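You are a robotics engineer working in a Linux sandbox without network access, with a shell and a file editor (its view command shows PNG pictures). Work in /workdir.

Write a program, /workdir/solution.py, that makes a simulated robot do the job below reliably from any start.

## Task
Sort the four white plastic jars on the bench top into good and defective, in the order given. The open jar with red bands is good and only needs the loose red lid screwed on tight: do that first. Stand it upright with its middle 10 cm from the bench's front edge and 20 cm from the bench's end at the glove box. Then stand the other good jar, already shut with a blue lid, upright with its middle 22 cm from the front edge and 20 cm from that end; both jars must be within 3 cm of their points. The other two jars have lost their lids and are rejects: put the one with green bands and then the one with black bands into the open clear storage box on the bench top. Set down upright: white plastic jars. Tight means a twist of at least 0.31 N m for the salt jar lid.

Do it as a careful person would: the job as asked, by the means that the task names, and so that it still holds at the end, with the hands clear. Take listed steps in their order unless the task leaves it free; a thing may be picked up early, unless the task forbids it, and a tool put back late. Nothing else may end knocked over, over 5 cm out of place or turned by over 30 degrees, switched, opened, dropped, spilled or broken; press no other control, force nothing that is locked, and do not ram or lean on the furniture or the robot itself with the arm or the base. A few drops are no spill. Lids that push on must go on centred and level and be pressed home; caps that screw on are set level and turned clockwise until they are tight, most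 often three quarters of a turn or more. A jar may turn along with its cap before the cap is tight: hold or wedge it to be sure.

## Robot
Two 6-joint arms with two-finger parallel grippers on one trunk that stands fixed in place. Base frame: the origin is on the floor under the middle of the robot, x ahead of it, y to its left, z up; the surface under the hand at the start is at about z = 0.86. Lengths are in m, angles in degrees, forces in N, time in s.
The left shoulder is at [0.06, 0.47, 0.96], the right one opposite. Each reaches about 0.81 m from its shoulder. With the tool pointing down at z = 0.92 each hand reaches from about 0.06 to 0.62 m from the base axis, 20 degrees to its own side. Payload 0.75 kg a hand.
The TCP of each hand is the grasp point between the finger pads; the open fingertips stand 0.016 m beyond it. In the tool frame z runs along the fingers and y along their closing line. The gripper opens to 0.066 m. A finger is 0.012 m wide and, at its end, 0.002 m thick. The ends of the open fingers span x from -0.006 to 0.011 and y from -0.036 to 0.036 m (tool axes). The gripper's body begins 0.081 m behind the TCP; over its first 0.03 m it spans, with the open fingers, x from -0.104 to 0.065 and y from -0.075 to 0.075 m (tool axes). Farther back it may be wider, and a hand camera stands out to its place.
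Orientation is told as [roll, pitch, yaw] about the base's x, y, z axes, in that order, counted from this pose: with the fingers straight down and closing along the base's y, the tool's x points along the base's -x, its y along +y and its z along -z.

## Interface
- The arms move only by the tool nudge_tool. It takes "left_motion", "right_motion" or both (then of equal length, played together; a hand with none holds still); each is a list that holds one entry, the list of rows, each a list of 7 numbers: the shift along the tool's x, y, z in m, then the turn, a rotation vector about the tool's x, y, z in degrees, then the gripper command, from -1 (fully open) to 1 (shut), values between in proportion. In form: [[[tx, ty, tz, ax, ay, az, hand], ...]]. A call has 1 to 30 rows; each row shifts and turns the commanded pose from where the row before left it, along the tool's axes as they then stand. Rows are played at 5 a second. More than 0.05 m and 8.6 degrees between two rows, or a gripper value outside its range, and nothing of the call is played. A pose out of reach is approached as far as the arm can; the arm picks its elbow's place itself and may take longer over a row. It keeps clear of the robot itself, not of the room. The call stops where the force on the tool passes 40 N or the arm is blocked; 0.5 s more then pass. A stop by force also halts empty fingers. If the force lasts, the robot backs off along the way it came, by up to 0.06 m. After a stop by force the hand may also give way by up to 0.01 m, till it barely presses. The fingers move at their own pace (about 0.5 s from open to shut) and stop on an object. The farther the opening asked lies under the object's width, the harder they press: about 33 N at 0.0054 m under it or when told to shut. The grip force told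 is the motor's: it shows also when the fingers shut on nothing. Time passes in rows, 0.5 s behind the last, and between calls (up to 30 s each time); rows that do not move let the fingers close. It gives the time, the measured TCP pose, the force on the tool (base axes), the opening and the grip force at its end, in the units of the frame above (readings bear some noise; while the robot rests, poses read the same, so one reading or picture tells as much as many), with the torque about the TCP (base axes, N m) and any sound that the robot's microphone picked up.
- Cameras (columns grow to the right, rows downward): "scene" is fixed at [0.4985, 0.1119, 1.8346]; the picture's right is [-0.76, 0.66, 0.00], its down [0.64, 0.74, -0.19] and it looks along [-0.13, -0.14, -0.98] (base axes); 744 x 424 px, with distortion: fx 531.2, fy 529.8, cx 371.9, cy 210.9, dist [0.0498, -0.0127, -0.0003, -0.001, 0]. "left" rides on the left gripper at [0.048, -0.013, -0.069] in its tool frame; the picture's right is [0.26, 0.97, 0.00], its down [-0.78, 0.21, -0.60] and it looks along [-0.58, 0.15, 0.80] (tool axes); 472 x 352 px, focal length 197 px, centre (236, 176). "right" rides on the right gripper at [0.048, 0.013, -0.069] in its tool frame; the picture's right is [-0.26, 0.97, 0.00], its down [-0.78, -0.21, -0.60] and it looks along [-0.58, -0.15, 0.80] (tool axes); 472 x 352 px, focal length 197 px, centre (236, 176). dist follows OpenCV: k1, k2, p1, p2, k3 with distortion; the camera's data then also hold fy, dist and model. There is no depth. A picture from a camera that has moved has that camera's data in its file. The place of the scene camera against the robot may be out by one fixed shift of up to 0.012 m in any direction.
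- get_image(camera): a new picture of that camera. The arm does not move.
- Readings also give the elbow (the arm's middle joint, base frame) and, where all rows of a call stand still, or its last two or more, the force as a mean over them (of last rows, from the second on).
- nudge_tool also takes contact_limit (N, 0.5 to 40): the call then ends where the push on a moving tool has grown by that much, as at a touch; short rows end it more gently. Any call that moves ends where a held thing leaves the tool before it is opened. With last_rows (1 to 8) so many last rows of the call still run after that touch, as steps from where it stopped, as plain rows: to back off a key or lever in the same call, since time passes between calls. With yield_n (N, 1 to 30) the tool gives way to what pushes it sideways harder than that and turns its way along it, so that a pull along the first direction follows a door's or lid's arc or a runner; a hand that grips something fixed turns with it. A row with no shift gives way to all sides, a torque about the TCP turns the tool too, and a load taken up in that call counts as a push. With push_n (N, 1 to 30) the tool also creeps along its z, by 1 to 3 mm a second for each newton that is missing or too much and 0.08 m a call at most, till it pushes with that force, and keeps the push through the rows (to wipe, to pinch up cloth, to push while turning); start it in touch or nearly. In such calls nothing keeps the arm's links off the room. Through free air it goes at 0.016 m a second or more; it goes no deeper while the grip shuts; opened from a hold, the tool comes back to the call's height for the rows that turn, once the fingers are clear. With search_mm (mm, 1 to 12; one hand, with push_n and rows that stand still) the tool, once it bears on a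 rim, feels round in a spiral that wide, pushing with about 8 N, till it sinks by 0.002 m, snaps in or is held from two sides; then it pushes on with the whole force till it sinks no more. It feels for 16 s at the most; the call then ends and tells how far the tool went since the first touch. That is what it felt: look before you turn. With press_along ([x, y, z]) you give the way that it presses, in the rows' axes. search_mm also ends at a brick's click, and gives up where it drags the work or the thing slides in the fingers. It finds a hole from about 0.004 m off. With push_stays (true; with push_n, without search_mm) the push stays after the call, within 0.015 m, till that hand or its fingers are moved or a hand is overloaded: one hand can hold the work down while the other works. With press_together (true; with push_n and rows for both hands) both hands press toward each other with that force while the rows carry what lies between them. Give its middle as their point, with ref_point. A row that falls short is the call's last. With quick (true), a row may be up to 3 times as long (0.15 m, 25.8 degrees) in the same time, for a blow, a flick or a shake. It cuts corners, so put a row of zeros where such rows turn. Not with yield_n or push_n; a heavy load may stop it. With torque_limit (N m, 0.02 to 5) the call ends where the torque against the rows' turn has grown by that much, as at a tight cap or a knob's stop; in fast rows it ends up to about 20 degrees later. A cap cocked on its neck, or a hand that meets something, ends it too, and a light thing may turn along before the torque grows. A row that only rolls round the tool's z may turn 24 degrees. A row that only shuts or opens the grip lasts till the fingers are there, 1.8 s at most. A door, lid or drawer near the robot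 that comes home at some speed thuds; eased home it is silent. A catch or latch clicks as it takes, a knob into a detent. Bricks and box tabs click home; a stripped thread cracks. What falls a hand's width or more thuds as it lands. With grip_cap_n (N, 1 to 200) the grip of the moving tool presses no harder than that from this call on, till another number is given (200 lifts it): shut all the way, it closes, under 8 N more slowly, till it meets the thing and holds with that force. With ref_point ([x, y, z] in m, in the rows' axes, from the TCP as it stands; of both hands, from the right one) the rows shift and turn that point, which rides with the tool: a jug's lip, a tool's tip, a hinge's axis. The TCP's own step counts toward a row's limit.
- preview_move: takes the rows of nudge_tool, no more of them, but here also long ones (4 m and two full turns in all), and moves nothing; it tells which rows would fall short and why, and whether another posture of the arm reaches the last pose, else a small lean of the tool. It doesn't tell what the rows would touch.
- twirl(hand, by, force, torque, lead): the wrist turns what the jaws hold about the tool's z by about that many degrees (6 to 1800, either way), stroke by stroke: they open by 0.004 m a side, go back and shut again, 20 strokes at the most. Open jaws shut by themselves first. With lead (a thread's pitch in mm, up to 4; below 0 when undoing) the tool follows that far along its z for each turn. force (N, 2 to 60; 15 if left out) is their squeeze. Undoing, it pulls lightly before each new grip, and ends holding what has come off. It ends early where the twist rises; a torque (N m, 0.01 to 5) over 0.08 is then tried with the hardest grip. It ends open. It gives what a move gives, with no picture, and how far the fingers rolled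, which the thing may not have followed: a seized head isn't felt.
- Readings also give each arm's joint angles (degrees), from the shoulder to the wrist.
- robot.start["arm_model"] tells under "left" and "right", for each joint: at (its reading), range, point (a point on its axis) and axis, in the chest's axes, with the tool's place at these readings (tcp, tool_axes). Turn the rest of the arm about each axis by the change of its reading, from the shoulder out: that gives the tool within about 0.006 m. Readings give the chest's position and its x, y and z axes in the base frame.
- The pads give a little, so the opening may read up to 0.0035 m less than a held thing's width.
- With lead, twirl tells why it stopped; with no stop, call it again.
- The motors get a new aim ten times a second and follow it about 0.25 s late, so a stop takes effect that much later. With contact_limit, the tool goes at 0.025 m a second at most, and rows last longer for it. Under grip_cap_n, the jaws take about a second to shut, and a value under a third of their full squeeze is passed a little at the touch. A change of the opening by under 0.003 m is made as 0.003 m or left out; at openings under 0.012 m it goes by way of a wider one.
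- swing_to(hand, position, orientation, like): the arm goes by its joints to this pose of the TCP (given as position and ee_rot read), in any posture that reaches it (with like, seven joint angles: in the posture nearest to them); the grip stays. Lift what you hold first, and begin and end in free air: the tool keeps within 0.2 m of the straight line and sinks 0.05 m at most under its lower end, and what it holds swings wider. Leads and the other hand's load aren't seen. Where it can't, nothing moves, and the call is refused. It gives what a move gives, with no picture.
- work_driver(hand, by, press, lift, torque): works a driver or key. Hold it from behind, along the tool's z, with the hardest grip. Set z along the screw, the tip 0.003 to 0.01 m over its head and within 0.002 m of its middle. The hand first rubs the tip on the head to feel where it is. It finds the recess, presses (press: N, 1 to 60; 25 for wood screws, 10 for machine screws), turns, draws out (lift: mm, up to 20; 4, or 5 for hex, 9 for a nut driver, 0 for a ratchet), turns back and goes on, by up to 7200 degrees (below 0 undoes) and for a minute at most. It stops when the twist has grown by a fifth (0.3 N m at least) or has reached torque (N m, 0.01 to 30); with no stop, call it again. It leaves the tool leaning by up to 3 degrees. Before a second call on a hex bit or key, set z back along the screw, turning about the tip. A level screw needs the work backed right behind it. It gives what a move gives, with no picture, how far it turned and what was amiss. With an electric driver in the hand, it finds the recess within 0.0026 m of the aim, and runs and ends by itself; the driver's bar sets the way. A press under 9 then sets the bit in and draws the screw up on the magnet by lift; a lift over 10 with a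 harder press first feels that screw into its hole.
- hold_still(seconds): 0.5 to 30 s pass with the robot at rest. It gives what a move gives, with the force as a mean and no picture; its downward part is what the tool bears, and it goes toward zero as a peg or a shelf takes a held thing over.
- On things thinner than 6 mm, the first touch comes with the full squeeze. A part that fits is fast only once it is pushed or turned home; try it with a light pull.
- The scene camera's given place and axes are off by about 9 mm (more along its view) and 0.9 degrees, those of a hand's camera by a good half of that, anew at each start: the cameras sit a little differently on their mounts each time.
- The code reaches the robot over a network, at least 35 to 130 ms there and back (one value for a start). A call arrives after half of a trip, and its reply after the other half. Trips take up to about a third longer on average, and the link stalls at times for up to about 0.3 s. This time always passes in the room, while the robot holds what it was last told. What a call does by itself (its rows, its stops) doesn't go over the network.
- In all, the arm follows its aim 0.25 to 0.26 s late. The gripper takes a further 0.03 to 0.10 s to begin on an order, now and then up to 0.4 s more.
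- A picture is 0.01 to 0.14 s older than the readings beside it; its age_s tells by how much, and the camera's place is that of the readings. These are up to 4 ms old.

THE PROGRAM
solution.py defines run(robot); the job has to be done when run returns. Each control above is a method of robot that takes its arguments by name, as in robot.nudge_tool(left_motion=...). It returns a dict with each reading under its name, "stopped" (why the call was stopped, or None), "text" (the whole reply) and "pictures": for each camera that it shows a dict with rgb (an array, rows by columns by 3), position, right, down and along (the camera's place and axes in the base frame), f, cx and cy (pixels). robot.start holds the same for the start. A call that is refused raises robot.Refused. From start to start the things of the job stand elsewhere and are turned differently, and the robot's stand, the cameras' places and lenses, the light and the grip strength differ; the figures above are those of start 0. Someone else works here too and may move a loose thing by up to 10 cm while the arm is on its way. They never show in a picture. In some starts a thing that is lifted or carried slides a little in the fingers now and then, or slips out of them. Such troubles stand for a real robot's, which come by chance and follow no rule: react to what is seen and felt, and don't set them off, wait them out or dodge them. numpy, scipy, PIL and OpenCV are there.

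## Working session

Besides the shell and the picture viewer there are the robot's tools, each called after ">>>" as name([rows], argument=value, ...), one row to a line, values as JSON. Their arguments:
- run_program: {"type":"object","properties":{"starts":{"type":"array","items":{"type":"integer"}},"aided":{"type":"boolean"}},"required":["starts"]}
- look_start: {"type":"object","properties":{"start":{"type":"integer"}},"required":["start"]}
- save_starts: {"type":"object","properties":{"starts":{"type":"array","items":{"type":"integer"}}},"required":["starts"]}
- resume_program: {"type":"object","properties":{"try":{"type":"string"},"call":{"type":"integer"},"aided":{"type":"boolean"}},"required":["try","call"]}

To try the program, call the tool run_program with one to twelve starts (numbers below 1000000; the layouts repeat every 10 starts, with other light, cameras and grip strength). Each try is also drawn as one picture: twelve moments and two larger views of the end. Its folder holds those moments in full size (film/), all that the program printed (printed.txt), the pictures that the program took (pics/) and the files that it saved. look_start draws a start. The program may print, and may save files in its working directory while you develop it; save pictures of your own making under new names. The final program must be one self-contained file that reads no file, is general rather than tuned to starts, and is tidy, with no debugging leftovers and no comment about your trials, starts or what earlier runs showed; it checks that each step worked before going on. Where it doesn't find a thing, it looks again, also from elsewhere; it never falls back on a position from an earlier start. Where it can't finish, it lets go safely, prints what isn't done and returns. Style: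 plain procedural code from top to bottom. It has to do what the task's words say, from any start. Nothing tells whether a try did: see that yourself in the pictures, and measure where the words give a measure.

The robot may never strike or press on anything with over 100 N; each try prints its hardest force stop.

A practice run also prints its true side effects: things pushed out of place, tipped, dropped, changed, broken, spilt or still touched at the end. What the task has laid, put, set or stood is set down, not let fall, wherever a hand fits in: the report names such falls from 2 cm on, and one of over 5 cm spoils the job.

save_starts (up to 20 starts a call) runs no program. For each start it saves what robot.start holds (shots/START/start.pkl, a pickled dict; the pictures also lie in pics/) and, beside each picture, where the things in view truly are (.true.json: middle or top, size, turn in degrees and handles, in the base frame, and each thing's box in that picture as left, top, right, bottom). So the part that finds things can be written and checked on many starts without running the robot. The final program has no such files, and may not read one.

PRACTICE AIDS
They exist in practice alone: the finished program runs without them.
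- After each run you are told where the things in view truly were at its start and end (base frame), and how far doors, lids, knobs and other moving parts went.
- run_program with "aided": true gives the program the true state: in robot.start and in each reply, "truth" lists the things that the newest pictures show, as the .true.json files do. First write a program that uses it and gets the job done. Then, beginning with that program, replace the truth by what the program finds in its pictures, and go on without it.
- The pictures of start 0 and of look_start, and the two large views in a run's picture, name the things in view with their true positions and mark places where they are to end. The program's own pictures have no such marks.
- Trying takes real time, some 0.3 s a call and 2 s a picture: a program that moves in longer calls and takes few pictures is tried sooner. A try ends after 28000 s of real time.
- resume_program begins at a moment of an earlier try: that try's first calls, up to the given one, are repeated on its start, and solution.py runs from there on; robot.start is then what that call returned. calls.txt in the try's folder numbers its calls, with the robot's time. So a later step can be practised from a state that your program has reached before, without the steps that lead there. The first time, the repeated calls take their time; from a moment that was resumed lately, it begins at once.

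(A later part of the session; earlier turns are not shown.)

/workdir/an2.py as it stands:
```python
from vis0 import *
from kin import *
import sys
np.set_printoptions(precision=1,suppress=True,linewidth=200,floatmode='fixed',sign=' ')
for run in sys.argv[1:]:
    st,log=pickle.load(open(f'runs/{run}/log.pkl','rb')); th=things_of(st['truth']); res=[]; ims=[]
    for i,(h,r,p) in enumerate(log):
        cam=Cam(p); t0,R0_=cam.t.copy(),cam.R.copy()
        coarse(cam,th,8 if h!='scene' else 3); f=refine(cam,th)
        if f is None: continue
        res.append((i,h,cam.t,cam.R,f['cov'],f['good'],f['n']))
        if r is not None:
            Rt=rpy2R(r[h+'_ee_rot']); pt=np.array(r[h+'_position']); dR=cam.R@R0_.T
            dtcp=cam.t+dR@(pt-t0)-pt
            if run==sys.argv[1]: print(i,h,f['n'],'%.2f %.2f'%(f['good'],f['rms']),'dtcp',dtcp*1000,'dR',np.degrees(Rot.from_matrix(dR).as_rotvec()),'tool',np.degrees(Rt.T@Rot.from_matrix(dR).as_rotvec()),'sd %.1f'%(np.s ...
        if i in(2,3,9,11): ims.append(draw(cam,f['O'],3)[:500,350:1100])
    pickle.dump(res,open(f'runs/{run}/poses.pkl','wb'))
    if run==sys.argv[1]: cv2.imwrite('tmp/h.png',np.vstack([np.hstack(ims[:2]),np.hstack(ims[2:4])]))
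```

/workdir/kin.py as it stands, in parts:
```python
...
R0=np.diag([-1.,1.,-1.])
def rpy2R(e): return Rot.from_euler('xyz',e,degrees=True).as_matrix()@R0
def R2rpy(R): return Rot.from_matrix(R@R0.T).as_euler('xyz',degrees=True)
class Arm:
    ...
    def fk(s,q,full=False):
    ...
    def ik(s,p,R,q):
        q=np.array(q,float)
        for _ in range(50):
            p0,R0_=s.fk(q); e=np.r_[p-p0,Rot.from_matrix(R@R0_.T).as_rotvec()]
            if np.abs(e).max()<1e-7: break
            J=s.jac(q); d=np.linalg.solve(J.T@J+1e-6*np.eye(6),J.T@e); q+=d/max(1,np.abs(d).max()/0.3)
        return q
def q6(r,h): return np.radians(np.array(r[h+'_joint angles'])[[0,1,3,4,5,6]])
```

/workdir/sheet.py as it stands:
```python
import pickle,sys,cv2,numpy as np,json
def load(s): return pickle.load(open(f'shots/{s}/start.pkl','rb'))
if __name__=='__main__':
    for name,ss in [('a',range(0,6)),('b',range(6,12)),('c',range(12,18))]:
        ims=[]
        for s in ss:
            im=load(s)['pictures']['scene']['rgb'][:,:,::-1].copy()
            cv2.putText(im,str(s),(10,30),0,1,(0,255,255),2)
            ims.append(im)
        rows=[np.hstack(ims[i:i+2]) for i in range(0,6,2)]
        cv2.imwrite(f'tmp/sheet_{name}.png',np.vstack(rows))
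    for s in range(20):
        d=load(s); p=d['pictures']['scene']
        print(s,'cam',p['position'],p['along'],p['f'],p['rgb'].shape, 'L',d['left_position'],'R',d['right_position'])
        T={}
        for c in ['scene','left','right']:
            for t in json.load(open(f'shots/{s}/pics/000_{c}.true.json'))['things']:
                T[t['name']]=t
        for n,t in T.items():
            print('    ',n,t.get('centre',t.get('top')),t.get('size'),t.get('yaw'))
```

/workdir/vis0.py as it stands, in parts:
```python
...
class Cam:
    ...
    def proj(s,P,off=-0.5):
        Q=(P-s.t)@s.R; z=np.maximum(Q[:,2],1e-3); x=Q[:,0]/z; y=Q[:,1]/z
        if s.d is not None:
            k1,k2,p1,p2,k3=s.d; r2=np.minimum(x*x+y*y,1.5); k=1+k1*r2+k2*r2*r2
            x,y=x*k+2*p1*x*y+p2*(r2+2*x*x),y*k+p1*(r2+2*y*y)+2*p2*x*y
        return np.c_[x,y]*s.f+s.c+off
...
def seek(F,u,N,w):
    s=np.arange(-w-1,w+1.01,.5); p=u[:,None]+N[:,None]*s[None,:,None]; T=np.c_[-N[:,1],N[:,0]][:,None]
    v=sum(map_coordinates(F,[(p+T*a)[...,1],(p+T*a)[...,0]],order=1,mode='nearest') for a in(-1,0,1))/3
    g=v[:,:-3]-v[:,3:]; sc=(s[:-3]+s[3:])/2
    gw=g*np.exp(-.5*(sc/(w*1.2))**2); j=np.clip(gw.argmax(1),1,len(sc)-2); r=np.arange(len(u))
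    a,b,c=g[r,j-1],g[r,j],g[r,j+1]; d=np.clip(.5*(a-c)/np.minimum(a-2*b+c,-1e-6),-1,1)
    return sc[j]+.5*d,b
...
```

View /workdir/tmp/h.png

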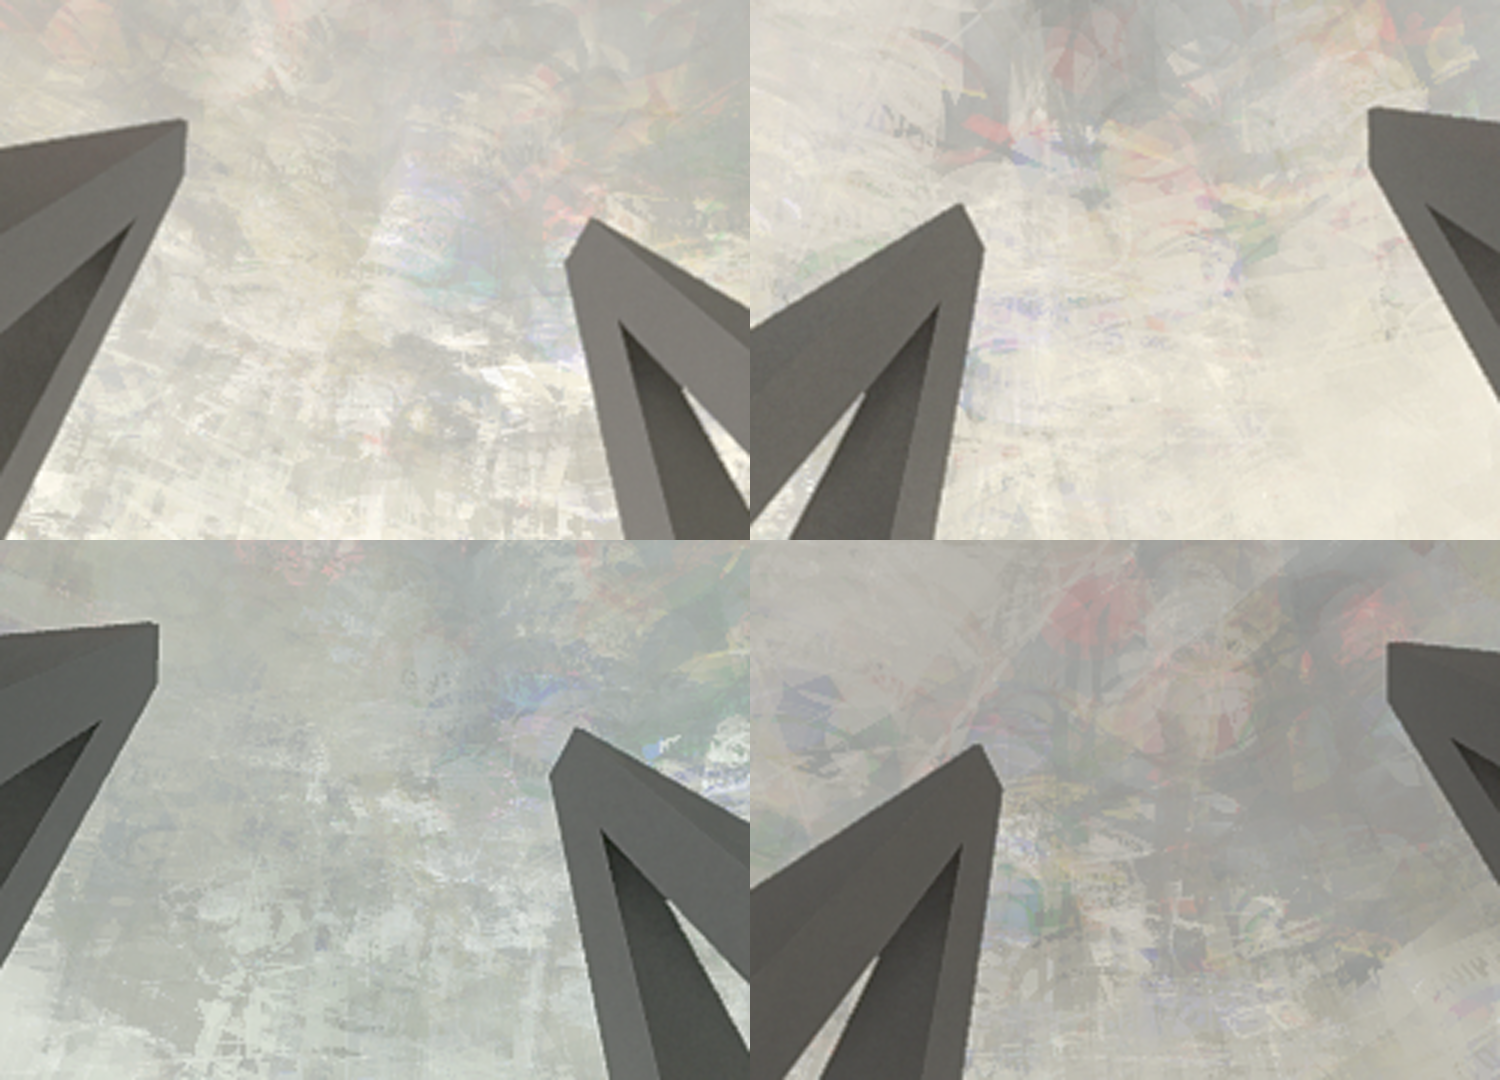

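```bash
cd /workdir; cat > an5.py <<'E'
from vis0 import *
from kin import *
from sheet import load
from scipy.optimize import least_squares
np.set_printoptions(precision=2,suppress=True,linewidth=200,floatmode='fixed',sign=' ')
def mount(d,h):
    p=d['pictures'][h]; Rc=Rot.from_matrix(np.c_[p['right'],p['down'],p['along']]).as_matrix(); Rt=rpy2R(d[h+'_ee_rot'])
    return Rt.T@(np.array(p['position'])-d[h+'_position']),Rt.T@Rc
for h in('left','right'):
    M=[mount(load(s),h) for s in range(20)]
    print(h,np.mean([m[0] for m in M],0)*1e3,np.std([m[0] for m in M],0)*1e3,np.round(Rot.from_matrix([m[1] for m in M]).mean().as_matrix().T,4).tolist(),np.degrees(np.std(Rot.from_matrix([m[1] for m in M]).as_rotvec(),0)))
NOM={h:(np.mean([mount(load(s),h)[0] for s in range(20)],0),Rot.from_matrix([mount(load(s),h)[1] for s in range(20)]).mean().as_matrix()) for h in('left','right')}
def pts(F,h=0.033):
    out=[]
    for s in(1,-1):
        P=F*[1,s,1]+[0,s*h,0]
        for k in range(3):
            t=np.linspace(.0,.9,16) if k==0 else np.linspace(.2,.8,8) if k==1 else np.linspace(.1,1,16)
            out.append((P[k]+(P[k+1]-P[k])*t[:,None],P[k],P[k+1],P.mean(0)))
    return out
def geo(cam,F):
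    X=[];N=[]
    for x,a,b,c in pts(F):
        u=cam.proj(np.array([a,b,c])); t=u[1]-u[0]; n=np.array([t[1],-t[0]])/np.linalg.norm(t)
        if n@(u[2]-u[0])>0: n=-n
        X.append(x);N.append(np.tile(n,(len(x),1)))
    return np.vstack(X),np.vstack(N)
F=np.array([[-.016,.012,-.015],[-.006,.001,.016],[.006,0,.016],[.016,0,-.015]])
cams=[]
known={('0','left'):[2.37,-3.42,2.62,-.63,.29],('0','right'):[3.03,-3.66,-.15,.71,.26],('1','left'):[-.73,2.0,2.14,-.26,-.28],('1','right'):[3.49,-8.21,-.35,-.08,.14],('10','left'):[3.93,3.15,-2.23,.68,.10],('10','right'):[1.94,4.12,-5.19,-.34,.24]}
for s in range(20):
    for h in('left','right'):
        p=dict(load(s)['pictures'][h]); k=known.get((str(s),h))
        if k:
            st,log=pickle.load(open(f'runs/005_start{s}/log.pkl','rb')); p['rgb']=np.percentile([q['rgb'] for hh,r,q in log if hh==h],75,axis=0).astype(np.uint8)
        c=Cam(p); c.h_=h; c.k=k; c.x=np.zeros(6); c.s=s; c.G=-np.log(np.minimum(c.rgb.astype(np.float32).mean(2),110)+25); cams.append(c)
def setm(c,x): c.t=NOM[c.h_][0]+x[:3]; c.R=Rot.from_rotvec(x[3:]).as_matrix()@NOM[c.h_][1]
for c in cams:
    G=cv2.GaussianBlur(c.G,(0,0),2); gx,gy=cv2.Sobel(G,-1,1,0),cv2.Sobel(G,-1,0,1); best=(-1e9,0)
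    setm(c,np.zeros(6)); X,N=geo(c,F)
    for a in np.arange(-12,13,1.5):
      for b in np.arange(-12,13,1.5):
        for d in(-6,0,6):
            x=np.r_[c.R@[a,b,d]/1e3,0,0,0]; c.t=NOM[c.h_][0]+x[:3]; u=c.proj(X).round().astype(int).clip(0,[471,351])
            sc=-(gx[u[:,1],u[:,0]]*N[:,0]+gy[u[:,1],u[:,0]]*N[:,1]).sum()
            if sc>best[0]: best=(sc,x)
    c.x=best[1]
F0=F.copy()
for w in(10,8,5,3,2,2):
    for c in cams:
        setm(c,c.x); X,N=geo(c,F); u=c.proj(X); e,g=seek(c.G,u,N,w); c.obs=(u+N*e[:,None],N,np.clip(g/.2,0,1))
    def res(v):
        Fv=v[:12].reshape(4,3); X=np.vstack([p[0] for p in pts(Fv)]); out=[]
        for i,c in enumerate(cams):
            x=v[12+6*i:18+6*i]; setm(c,x); e=((c.proj(X)-c.obs[0])*c.obs[1]).sum(1)*c.obs[2]/(w/4); out.append(np.sign(e)*np.sqrt(np.log1p(e*e)))
            out.append(x/np.array([.004]*3+[.007]*3))
            if c.k: out.append((x[:5]-np.array(c.k)/[1e3,1e3,1e3,57,57])/[.0007,.0007,.001,.002,.002])
        out.append(((Fv-F0)/np.array([[.01,.01,.0001],[.003,.001,.001],[.003,.0001,.001],[.01,.001,.0001]])).ravel())
        return np.concatenate(out)
    v=least_squares(res,np.r_[F.ravel(),np.concatenate([c.x for c in cams])],x_scale=.001,max_nfev=4).x
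    F=v[:12].reshape(4,3)
    for i,c in enumerate(cams): c.x=v[12+6*i:18+6*i]
    print(w,(F*1e3).ravel())
ims=[]
for c in cams:
    setm(c,c.x); X,N=geo(c,F); e,g=seek(c.G,c.proj(X),N,2)
    if c.k or np.median(abs(e))>.2: print(c.s,c.h_,c.x*[1e3,1e3,1e3,57,57,57],c.k,'%.2f'%np.median(abs(e)))
A=np.array([c.x for c in cams])*[1e3,1e3,1e3,57,57,57]; print(A.mean(0),A.std(0),abs(A).max(0))
E
time python3 an5.py
```

```text
left [ 47.65 -12.58 -69.62] [ 0.90  0.39  0.91] [[0.2563, 0.9666, 0.0006], [-0.7755, 0.206, -0.5968], [-0.577, 0.1525, 0.8024]] [ 0.07  0.07  0.06]
right [ 47.86  12.69 -68.80] [ 0.58  0.55  0.16] [[-0.2559, 0.9667, 0.0004], [-0.7756, -0.2051, -0.5969], [-0.577, -0.1531, 0.8023]] [ 0.07  0.08  0.05]
10 [-25.89  17.11 -15.00  -1.35  -0.92  13.29   8.80   0.04  15.56  17.43   5.04 -15.00]
8 [-27.39  14.35 -15.00  -0.09  -1.59  11.85   8.90   0.01  15.83  16.72   8.45 -14.99]
5 [-22.20  10.58 -15.00   0.32  -1.78  11.17   8.91  -0.02  15.74  16.31   9.86 -14.98]
3 [-20.10   9.06 -15.00   0.38  -1.72  11.17   8.93  -0.05  15.58  15.94  10.90 -14.97]
2 [-17.32   7.08 -15.00   0.24  -1.50  11.64   8.98  -0.07  15.38  15.81  11.23 -14.96]
2 [ -9.11   1.30 -15.00  -0.22  -0.90  13.12   9.08  -0.10  15.03  15.92  10.77 -14.96]
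0 left [ 2.39 -3.37  2.52 -0.53  0.31 -0.67] [2.37, -3.42, 2.62, -0.63, 0.29] 0.15
0 right [ 3.08 -4.37 -0.33  0.68  0.26  0.19] [3.03, -3.66, -0.15, 0.71, 0.26] 0.13
1 left [-0.55  1.86  1.42 -0.22 -0.30 -0.34] [-0.73, 2.0, 2.14, -0.26, -0.28] 0.11
1 right [ 3.83 -8.25 -1.03 -0.09  0.15  0.53] [3.49, -8.21, -0.35, -0.08, 0.14] 0.11
5 left [-5.29 -2.00  5.70 -0.02 -0.41  0.01] None 0.21
6 left [-0.15  2.59  0.56 -0.26  0.21 -0.62] None 0.22
10 left [ 3.72  3.27 -2.16  0.63  0.10 -0.31] [3.93, 3.15, -2.23, 0.68, 0.1] 0.16
10 right [ 1.32  4.23 -4.51 -0.41  0.21  1.38] [1.94, 4.12, -5.19, -0.34, 0.24] 0.17
12 right [-0.27  1.99  6.58 -0.59  0.18  0.59] None 0.22
16 left [ 1.66  0.84 -4.86 -0.09  0.13 -0.48] None 0.22
[-0.22 -0.15  0.26 -0.00  0.00 -0.01] [ 3.48  3.27  4.25  0.34  0.31  0.39] [  6.49   8.25  13.55   0.76   0.72   1.38]
real	0m12.739s
user	0m17.321s
sys	0m0.487s
```

```bash
cd /workdir; sed -i 's/^F=np.array.*/F=np.array([[-.020,.008,-.015],[-.003,.0,.016],[.009,0,.016],[.019,0,-.015]])/; s/\[\[.01,.01,.0001\],\[.003,.001,.001\],\[.003,.0001,.001\],\[.01,.001,.0001\]\]/[[.01,.01,.00001],[.003,.00001,.0001],[.003,.00001,.0001],[.01,.00001,.00001]]/; s/for w in(10,8,5,3,2,2)/for w in(10,8,5,3,2,2,2,2)/; s/max_nfev=4/max_nfev=10/' an5.py; python3 an5.py | tail -16
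```

```text
3 left [ 5.24 -6.89  1.81  1.49  0.23 -0.72] None 0.23
5 right [-4.13 -5.14 -0.13 -0.46 -1.27  0.60] None 0.20
6 left [-0.03  3.11  0.87  0.26  0.31 -0.83] None 0.26
7 left [-0.55  3.68  0.66  0.87 -0.04 -0.30] None 0.23
7 right [-3.37  1.90  2.80 -0.94 -0.25  0.41] None 0.24
8 left [-0.51  3.54  8.56  0.71  0.57 -0.43] None 0.21
8 right [ 0.55 -2.28  2.53 -0.56  0.05  0.32] None 0.21
9 right [-0.89  0.58 -3.70 -0.96 -0.15  0.45] None 0.22
10 left [ 3.67  2.96 -1.71  0.75  0.13 -0.77] [3.93, 3.15, -2.23, 0.68, 0.1] 0.11
10 right [ 1.34  4.52 -3.96 -0.58  0.20  1.93] [1.94, 4.12, -5.19, -0.34, 0.24] 0.37
11 right [ 1.03  0.89 -0.26 -1.21 -0.01  0.71] None 0.22
15 right [ 0.89 -3.32  0.71 -0.20  0.06 -0.05] None 0.30
16 left [ 1.57  1.90 -4.62  0.71  0.37 -0.63] None 0.27
16 right [-0.10 -5.23  4.86 -0.40  0.38  0.76] None 0.21
19 right [-1.58 -1.60  0.61 -1.07  0.17  0.73] None 0.21
[ 0.04 -0.11  0.63  0.02 -0.03  0.00] [ 3.16  3.22  4.31  0.79  0.43  0.61] [  5.24   8.08  13.12   1.58   1.27   1.93]
```

```bash
cd /workdir; cat > exp.py <<'E'
import pickle
def toolR(tilt,yaw,roll=0):
    return Rot.from_euler('z',yaw,degrees=True).as_matrix()@Rot.from_euler('y',-tilt,degrees=True).as_matrix()@R0@Rot.from_euler('z',roll,degrees=True).as_matrix()
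def run(robot):
    st=robot.start; log=[]; dead=[]; fing=[]
    T={t['name']:t for t in st['truth']}
    lid=np.array(T['salt jar lid']['centre'])
    arms={h:Arm(st['arm_model'][h],np.array(st['chest position'])) for h in('left','right')}
    rng=np.random.default_rng(1)
    slim=lambda r:{a:b for a,b in r.items() if a not in('truth','pictures','text')}
    cmd={}
    def swing(h,p,R,q5=1.2):
        s=1 if h=='left' else -1; p=np.array(p,float)
        q=arms[h].ik(p,R,np.array([np.arctan2(-s*(p[1]-s*.47),p[0]-.06),0.3,1.0,0,q5,0])); p1,R1=arms[h].fk(q)
        if np.linalg.norm(p1-p)>1e-3 or (q<arms[h].rng[:,0]+.05).any() or (q>arms[h].rng[:,1]-.05).any(): return None
        d=np.degrees(q)
        try: r=robot.swing_to(hand=h,position=list(map(float,p)),orientation=list(map(float,R2rpy(R))),like=[float(v) for v in (d[0],d[1],0,d[2],d[3],d[4],d[5])])
        except robot.Refused as e: print('refused',e); return None
        cmd[h]=q; return r
    def joint(h,q,g=-1,n=4):
        rows=[]; p,R=arms[h].fk(cmd[h])
        for k in range(1,n+1):
            p1,R1=arms[h].fk(cmd[h]+(q-cmd[h])*k/n); rows.append([*map(float,R.T@(p1-p)),*map(float,np.degrees(Rot.from_matrix(R.T@R1).as_rotvec())),g]); p,R=p1,R1
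        r=robot.nudge_tool(**{h+'_motion':[rows]}); cmd[h]=q; return r
    def shot(h,tag):
        r=robot.hold_still(seconds=0.5); pic=robot.get_image(camera=h)['pictures'][h]; log.append((h,slim(r),pic)); print(len(log)-1,tag)
    def park(h):
        s=1 if h=='left' else -1
        return swing(h,[.24,s*.36,1.16],toolR(0,-s*30))
    park('left');park('right')
    log.append(('scene',None,robot.get_image(camera='scene')['pictures']['scene']))
    for h in('left','right'):
        s=1 if h=='left' else -1
        for k in range(8):
            while True:
                p=np.array([lid[0]+rng.uniform(-.06,.08),lid[1]+rng.uniform(-.1,.1)+s*.06,rng.uniform(1.03,1.12)])
                rad=np.degrees(np.arctan2(p[1]-s*.47,p[0]-.06))
                R=toolR(rng.uniform(-5,25),rad,0)@Rot.from_euler('z',rng.uniform(-30,30)+(s*-50 if k%2 else 0),degrees=True).as_matrix()
                if swing(h,p,R): break
            shot(h,'cal')
        swing(h,[.30,s*.2,1.12],toolR(60,-s*40),.6)
        for g in(-1,-.6,-.2,.2,.6,1,-1):
            joint(h,cmd[h],g,6); shot(h,'finger %s'%g)
        # dead bands
        for r_,z,tilt,dy in[(.3,1.05,0,0),(.42,1.03,0,0),(.52,1.03,0,0),(.52,1.05,30,0),(.62,1.05,30,0),(.66,1.08,50,0),(.6,1.08,85,0),(.45,1.08,85,0),(.5,1.08,50,35),(.5,1.08,50,-35)]:
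            a=-s*62; p=[.06+r_*np.cos(np.radians(a)),s*.47+r_*np.sin(np.radians(a)),z]
            if not swing(h,p,toolR(tilt,a+dy),1.2 if tilt<70 else -.5): print('no',r_,tilt); continue
            q0=cmd[h].copy()
            for d in([1,-1,1,1,1,1],[-1,1,-1,-1,-1,-1],[1,-1,-1,-1,1,1],[-1,1,1,1,-1,-1]):
                q=q0+np.radians(2.2)*np.array(d); last=cmd[h].copy(); r=joint(h,q); dead.append((h,last,q,slim(r)))
        park(h)
    # the glove box
    for p,t,y in[([.2,.3,1.15],40,30),([.22,.15,1.2],45,40),([.3,.1,1.1],45,20),([.25,.3,1.2],45,0),([.3,.0,1.1],40,-10)]:
        if swing('left',p,toolR(t,y)): shot('left','box')
    # the hands look at each other
    swing('left',[.30,.13,1.10],toolR(45,-90),.6)
    for roll in(0,90,180):
        if swing('right',[.33,-.08,1.08],toolR(0,0,-roll)): shot('left','other')
    log.append(('scene',None,robot.get_image(camera='scene')['pictures']['scene']))
    pickle.dump((st,log),open('log.pkl','wb')); pickle.dump(dead,open('dead.pkl','wb'))
E
cat kin.py exp.py > solution.py
```

```text
(no output)
```

>>> run_program(starts=[2], aided=true)

```text
start 2: the program ran to its end; ended at 262 s after 220 calls; force stops 0; side effects: none; picture: runs/006_start2/film.png
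truly, at the start (base frame, m): salt jar middle [0.38, 0.015, 0.906], turned -90.0 degrees; front strip of the bench top [0.42, -0.6, 0.86], turned -90.0 degrees; alumina jar middle [0.552, -0.022, 0.906], turned 55.0 degrees; zirconia jar middle [0.538, -0.147, 0.906], turned -94.0 degrees; top storage box middle [0.412, -0.4, 0.911], turned 9.0 degrees; carbon black jar middle [0.396, -0.16, 0.906], turned 7.0 degrees; salt jar lid middle [0.34, -0.065, 0.868], turned -90.0 degrees; alumina jar lid middle [0.552, -0.022, 0.948], turned 55.0 degrees; airlock door clamp middle [0.693, 0.095, 1.1], turned to -0.0 degrees (shut 0.0, open 90.0); sponge middle [0.61, 0.115, 0.876]
truly, at the end (base frame, m): salt jar middle [0.38, 0.015, 0.906], turned -90.0 degrees; front strip of the bench top [0.42, -0.6, 0.86], turned -90.0 degrees; alumina jar middle [0.552, -0.022, 0.906], turned 55.0 degrees; zirconia jar middle [0.538, -0.147, 0.906], turned -94.0 degrees; top storage box middle [0.412, -0.4, 0.911], turned 9.0 degrees; carbon black jar middle [0.396, -0.16, 0.906], turned 7.0 degrees; salt jar lid middle [0.34, -0.065, 0.868], turned -90.0 degrees; alumina jar lid middle [0.552, -0.022, 0.948], turned 55.0 degrees; sponge middle [0.61, 0.115, 0.876]; airlock door clamp middle [0.693, 0.095, 1.1], turned to -0.0 degrees (shut 0.0, open 90.0); marker pen middle [0.6, 0.275, 0.869], turned -82.0 degrees; argon refill valve middle [0.683, 0.247, 1.025], turned to -0.0 degrees (shut 0.0, open 90.0)
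truly, parts that move: airlock door clamp turns from 0 (shut) to 90 (open) degrees: -0 at the start, -0 to -0 on the way, -0 at the end; argon refill valve turns from 0 (shut) to 90 (open) degrees: -0 at the start, -0 to -0 on the way, -0 at the end; box lamp button slides from 0 (shut) to 2 (open) mm: -0 at the start, -0 to -0 on the way, -0 at the end; vacuum valve turns from 0 (shut) to 90 (open) degrees: -0 at the start, -0 to -0 on the way, -0 at the end; vacuum pump button slides from 0 (shut) to 2 (open) mm: -0 at the start, -0 to -0 on the way, -0 at the end
1 cal
2 cal
3 cal
4 cal
5 cal
6 cal
7 cal
8 cal
9 finger -1
10 finger -0.6
11 finger -0.2
12 finger 0.2
13 finger 0.6
14 finger 1
15 finger -1
16 cal
17 cal
18 cal
19 cal
20 cal
21 cal
22 cal
23 cal
24 finger -1
25 finger -0.6
26 finger -0.2
27 finger 0.2
28 finger 0.6
29 finger 1
30 finger -1
31 box
32 box
33 box
34 box
35 other
36 other
37 other
```

```bash
cd /workdir; python3 - <<'E'
import pickle,cv2,numpy as np
st,log=pickle.load(open('runs/006_start2/log.pkl','rb'))
ims=[]
for i in [9,12,14,31,32,33,34,35,36,37,29,38]:
    im=log[i][2]['rgb'][:,:,::-1].copy()
    if log[i][0]=='scene': im=cv2.resize(im[:,100:668],(472,352))
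    else: im=im[::-1,::-1].copy()
    cv2.putText(im,str(i),(10,30),0,1,(0,0,255),2); ims.append(im)
cv2.imwrite('tmp/h.png',np.vstack([np.hstack(ims[i:i+3]) for i in range(0,12,3)]))
print([log[i][1]['left_opening'] for i in range(9,16)])
E
```

```text
[0.0659, 0.0529, 0.04, 0.0259, 0.0129, 0.0, 0.0659]
```

View /workdir/tmp/h.png

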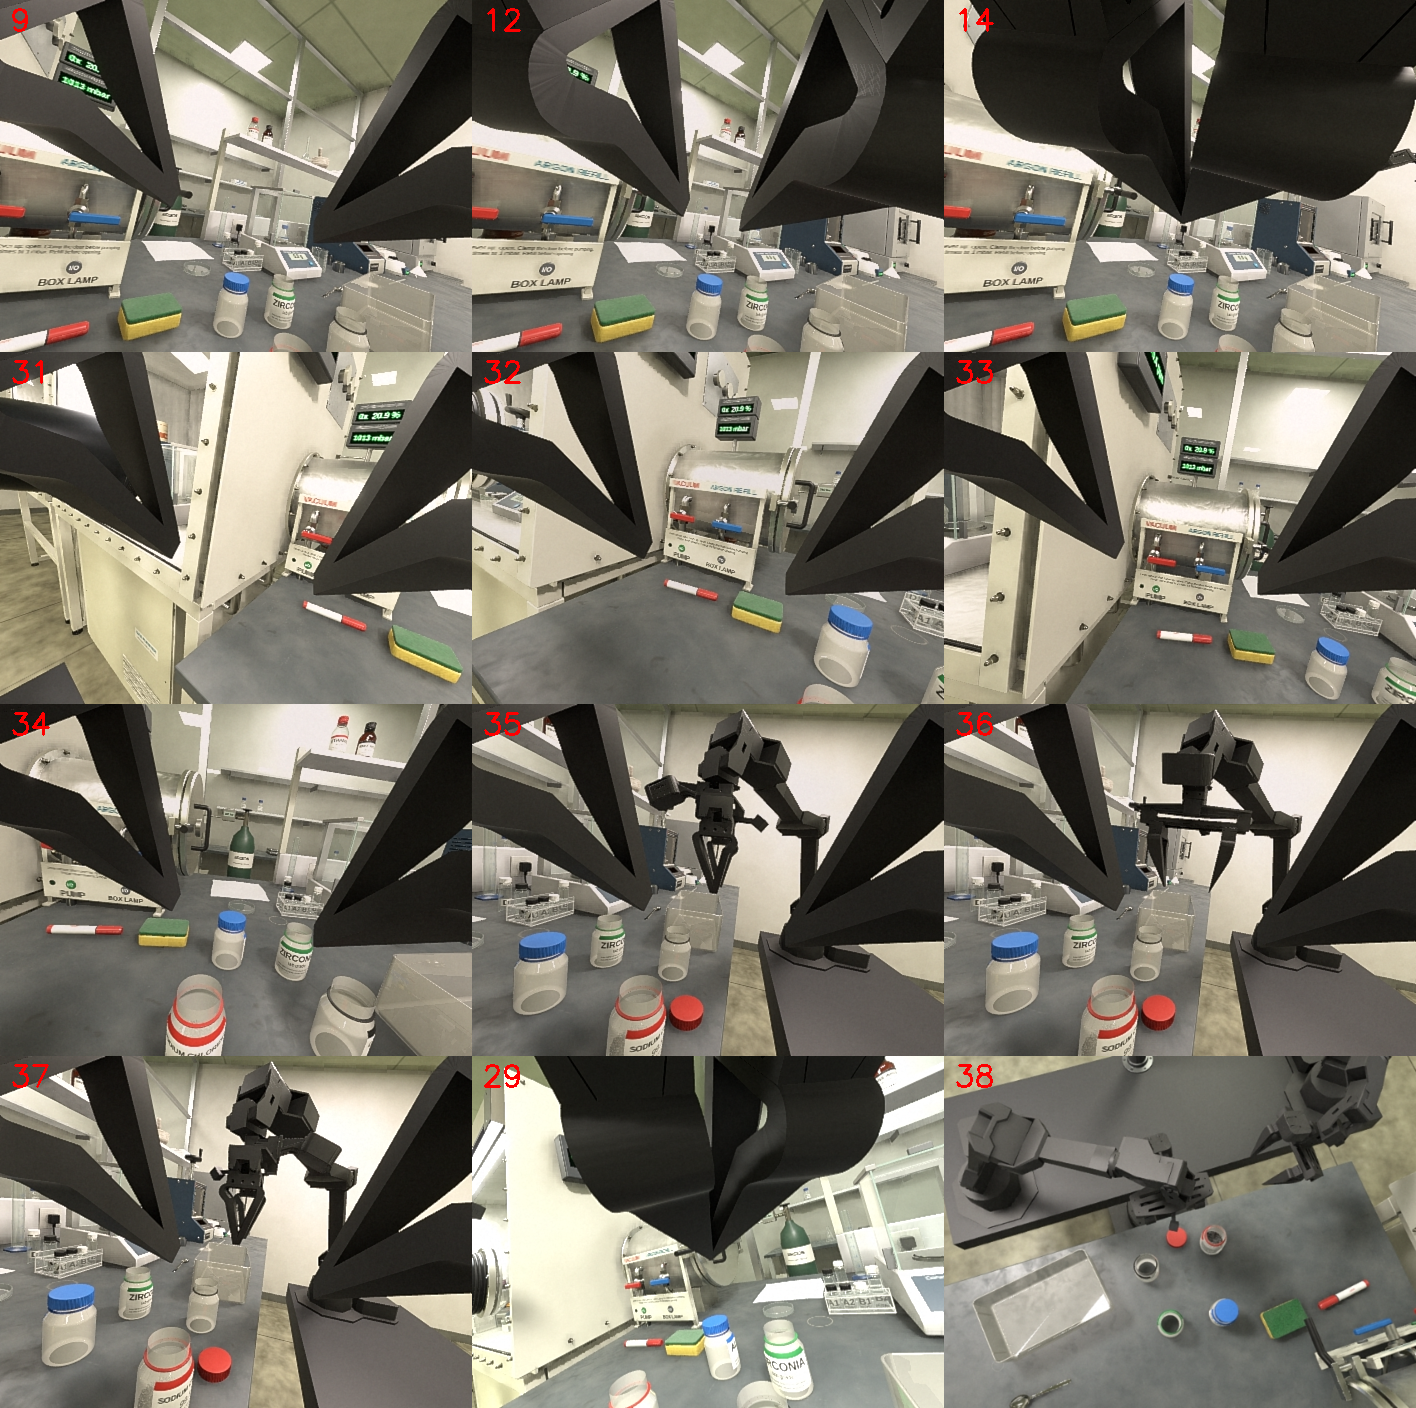

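```bash
cd /workdir; sed -i 's/^SH=.*/SH=dict(body=[(0.0275,0.0),(0.0301,0.003),(0.0301,0.060),(0.0278,0.066),(0.0235,0.074)],neck=[(0.0227,0.074),(0.0227,0.093)],lid=[(0.0254,0.0),(0.0255,0.015),(0.0246,0.016)],ring=[(0.0248,0.0755),(0.0248,0.078)])/' vis0.py
python3 an2.py 006_start2 >/dev/null; cat > an6.py <<'E'
import pickle,sys
from kin import *
from scipy.optimize import least_squares
np.set_printoptions(precision=2,suppress=True,linewidth=200,floatmode='fixed',sign=' ')
run='006_start2'
st,log=pickle.load(open(f'runs/{run}/log.pkl','rb')); poses=pickle.load(open(f'runs/{run}/poses.pkl','rb')); out={}; tools={}
for h in('left','right'):
    A=Arm(st['arm_model'][h],np.array(st['chest position'])); D=[]
    def qof(r): return A.ik(np.array(r[h+'_position']),rpy2R(r[h+'_ee_rot']),q6(r,h))
    for i,hh,t,R,cov,good,n in poses:
        if hh!=h or good<.7 or not(i<9 or 15<i<24 or i>33): continue
        _,r,p=log[i]; Rc=Rot.from_matrix(np.c_[p['right'],p['down'],p['along']]).as_matrix(); tc=np.array(p['position'])
        pt=np.array(r[h+'_position']);Rt=rpy2R(r[h+'_ee_rot'])
        D.append((qof(r),Rt.T@(tc-pt),Rt.T@Rc,t,R,np.linalg.inv(np.linalg.cholesky(cov+np.diag([.0005**2]*3+[.001**2]*3)))))
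    m=np.mean([d[1] for d in D],0); Rm=Rot.from_matrix([d[2] for d in D]).mean().as_matrix()
    def tool(x,q):
        p,Rt=A.fk(q+x[:6]); B=Rot.from_rotvec(x[15:18]).as_matrix(); return B@(p-A.pt[1])+A.pt[1]+x[12:15],B@Rt
    def cam(x,q):
        p,Rt=tool(x,q); return p+Rt@(m+x[6:9]),Rt@Rot.from_rotvec(x[9:12]).as_matrix()@Rm
    def res(x):
        o=[]
        for q,_,_,t,R,L in D:
            a,b=cam(x,q); o.append(L@np.r_[t-a,Rot.from_matrix(R@b.T).as_rotvec()])
        return np.r_[np.concatenate(o),x/np.array([.1]*6+[.005]*3+[.01]*3+[.008]*3+[.01]*3)]
    s=least_squares(res,np.zeros(18),loss='soft_l1'); x=s.x; print(h,len(D),s.cost,np.degrees(x[:6]),x[6:12]*[1e3,1e3,1e3,57,57,57],x[12:]*[1e3,1e3,1e3,57,57,57],m*1e3)
    for i,(hh,r,p) in enumerate(log):
        if hh==h: out[i]=cam(x,qof(r))
        if r is not None: tools[h,i]=tool(x,qof(r))
    out[h]=(m+x[6:9],Rot.from_rotvec(x[9:12]).as_matrix()@Rm)
pickle.dump((out,tools),open('tmp/cal006.pkl','wb'))
from vis0 import *
ims=[]
for i,ax in((35,0),(36,1)):
    c=Cam(log[i][2]); c.t,c.R=out[i]; p,R=tools['right',i]
    a,z=np.meshgrid(np.arange(-120,120,1/3),np.arange(-240,30,1/3)); P=np.zeros(a.shape+(3,)); P[...,ax]=a; P[...,2]=z
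    u=c.proj(P.reshape(-1,3)/1e3@R.T+p).reshape(a.shape+(2,)).astype(np.float32)
    im=cv2.remap(((c.rgb[:,:,::-1]/255)**.6*255).astype(np.uint8),u[...,0],u[...,1],cv2.INTER_CUBIC)
    for k in range(-120,120,20):
        cv2.line(im,((k+120)*3,0),((k+120)*3,810),(0,0,255) if k==0 else(255,150,0),1); cv2.putText(im,str(k),((k+120)*3+2,800),0,.45,(0,0,255),1)
    for k in range(-240,30,20):
        cv2.line(im,(0,(k+240)*3),(720,(k+240)*3),(0,0,255) if k==0 else(255,150,0),1); cv2.putText(im,str(k),(2,(k+240)*3+14),0,.45,(0,0,255),1)
    ims.append(im)
cv2.imwrite('tmp/h.png',np.hstack(ims))
E
python3 an6.py
```

```text
left 12 11.447373422322965 [-0.66 -0.11  0.15  2.33 -2.53 -4.52] [-2.93  2.96  2.03 -0.69 -0.56  0.01] [-7.25  1.57  2.05  0.18  0.01  0.01] [ 47.57 -12.19 -69.73]
right 8 3.163453316704193 [-0.74 -0.33  0.15  2.29 -0.11 -0.87] [ 4.83  1.54 -1.51  0.30  0.06 -0.02] [ 0.11 -1.86  1.02 -0.17  0.11 -0.01] [ 48.43  12.70 -68.89]
```

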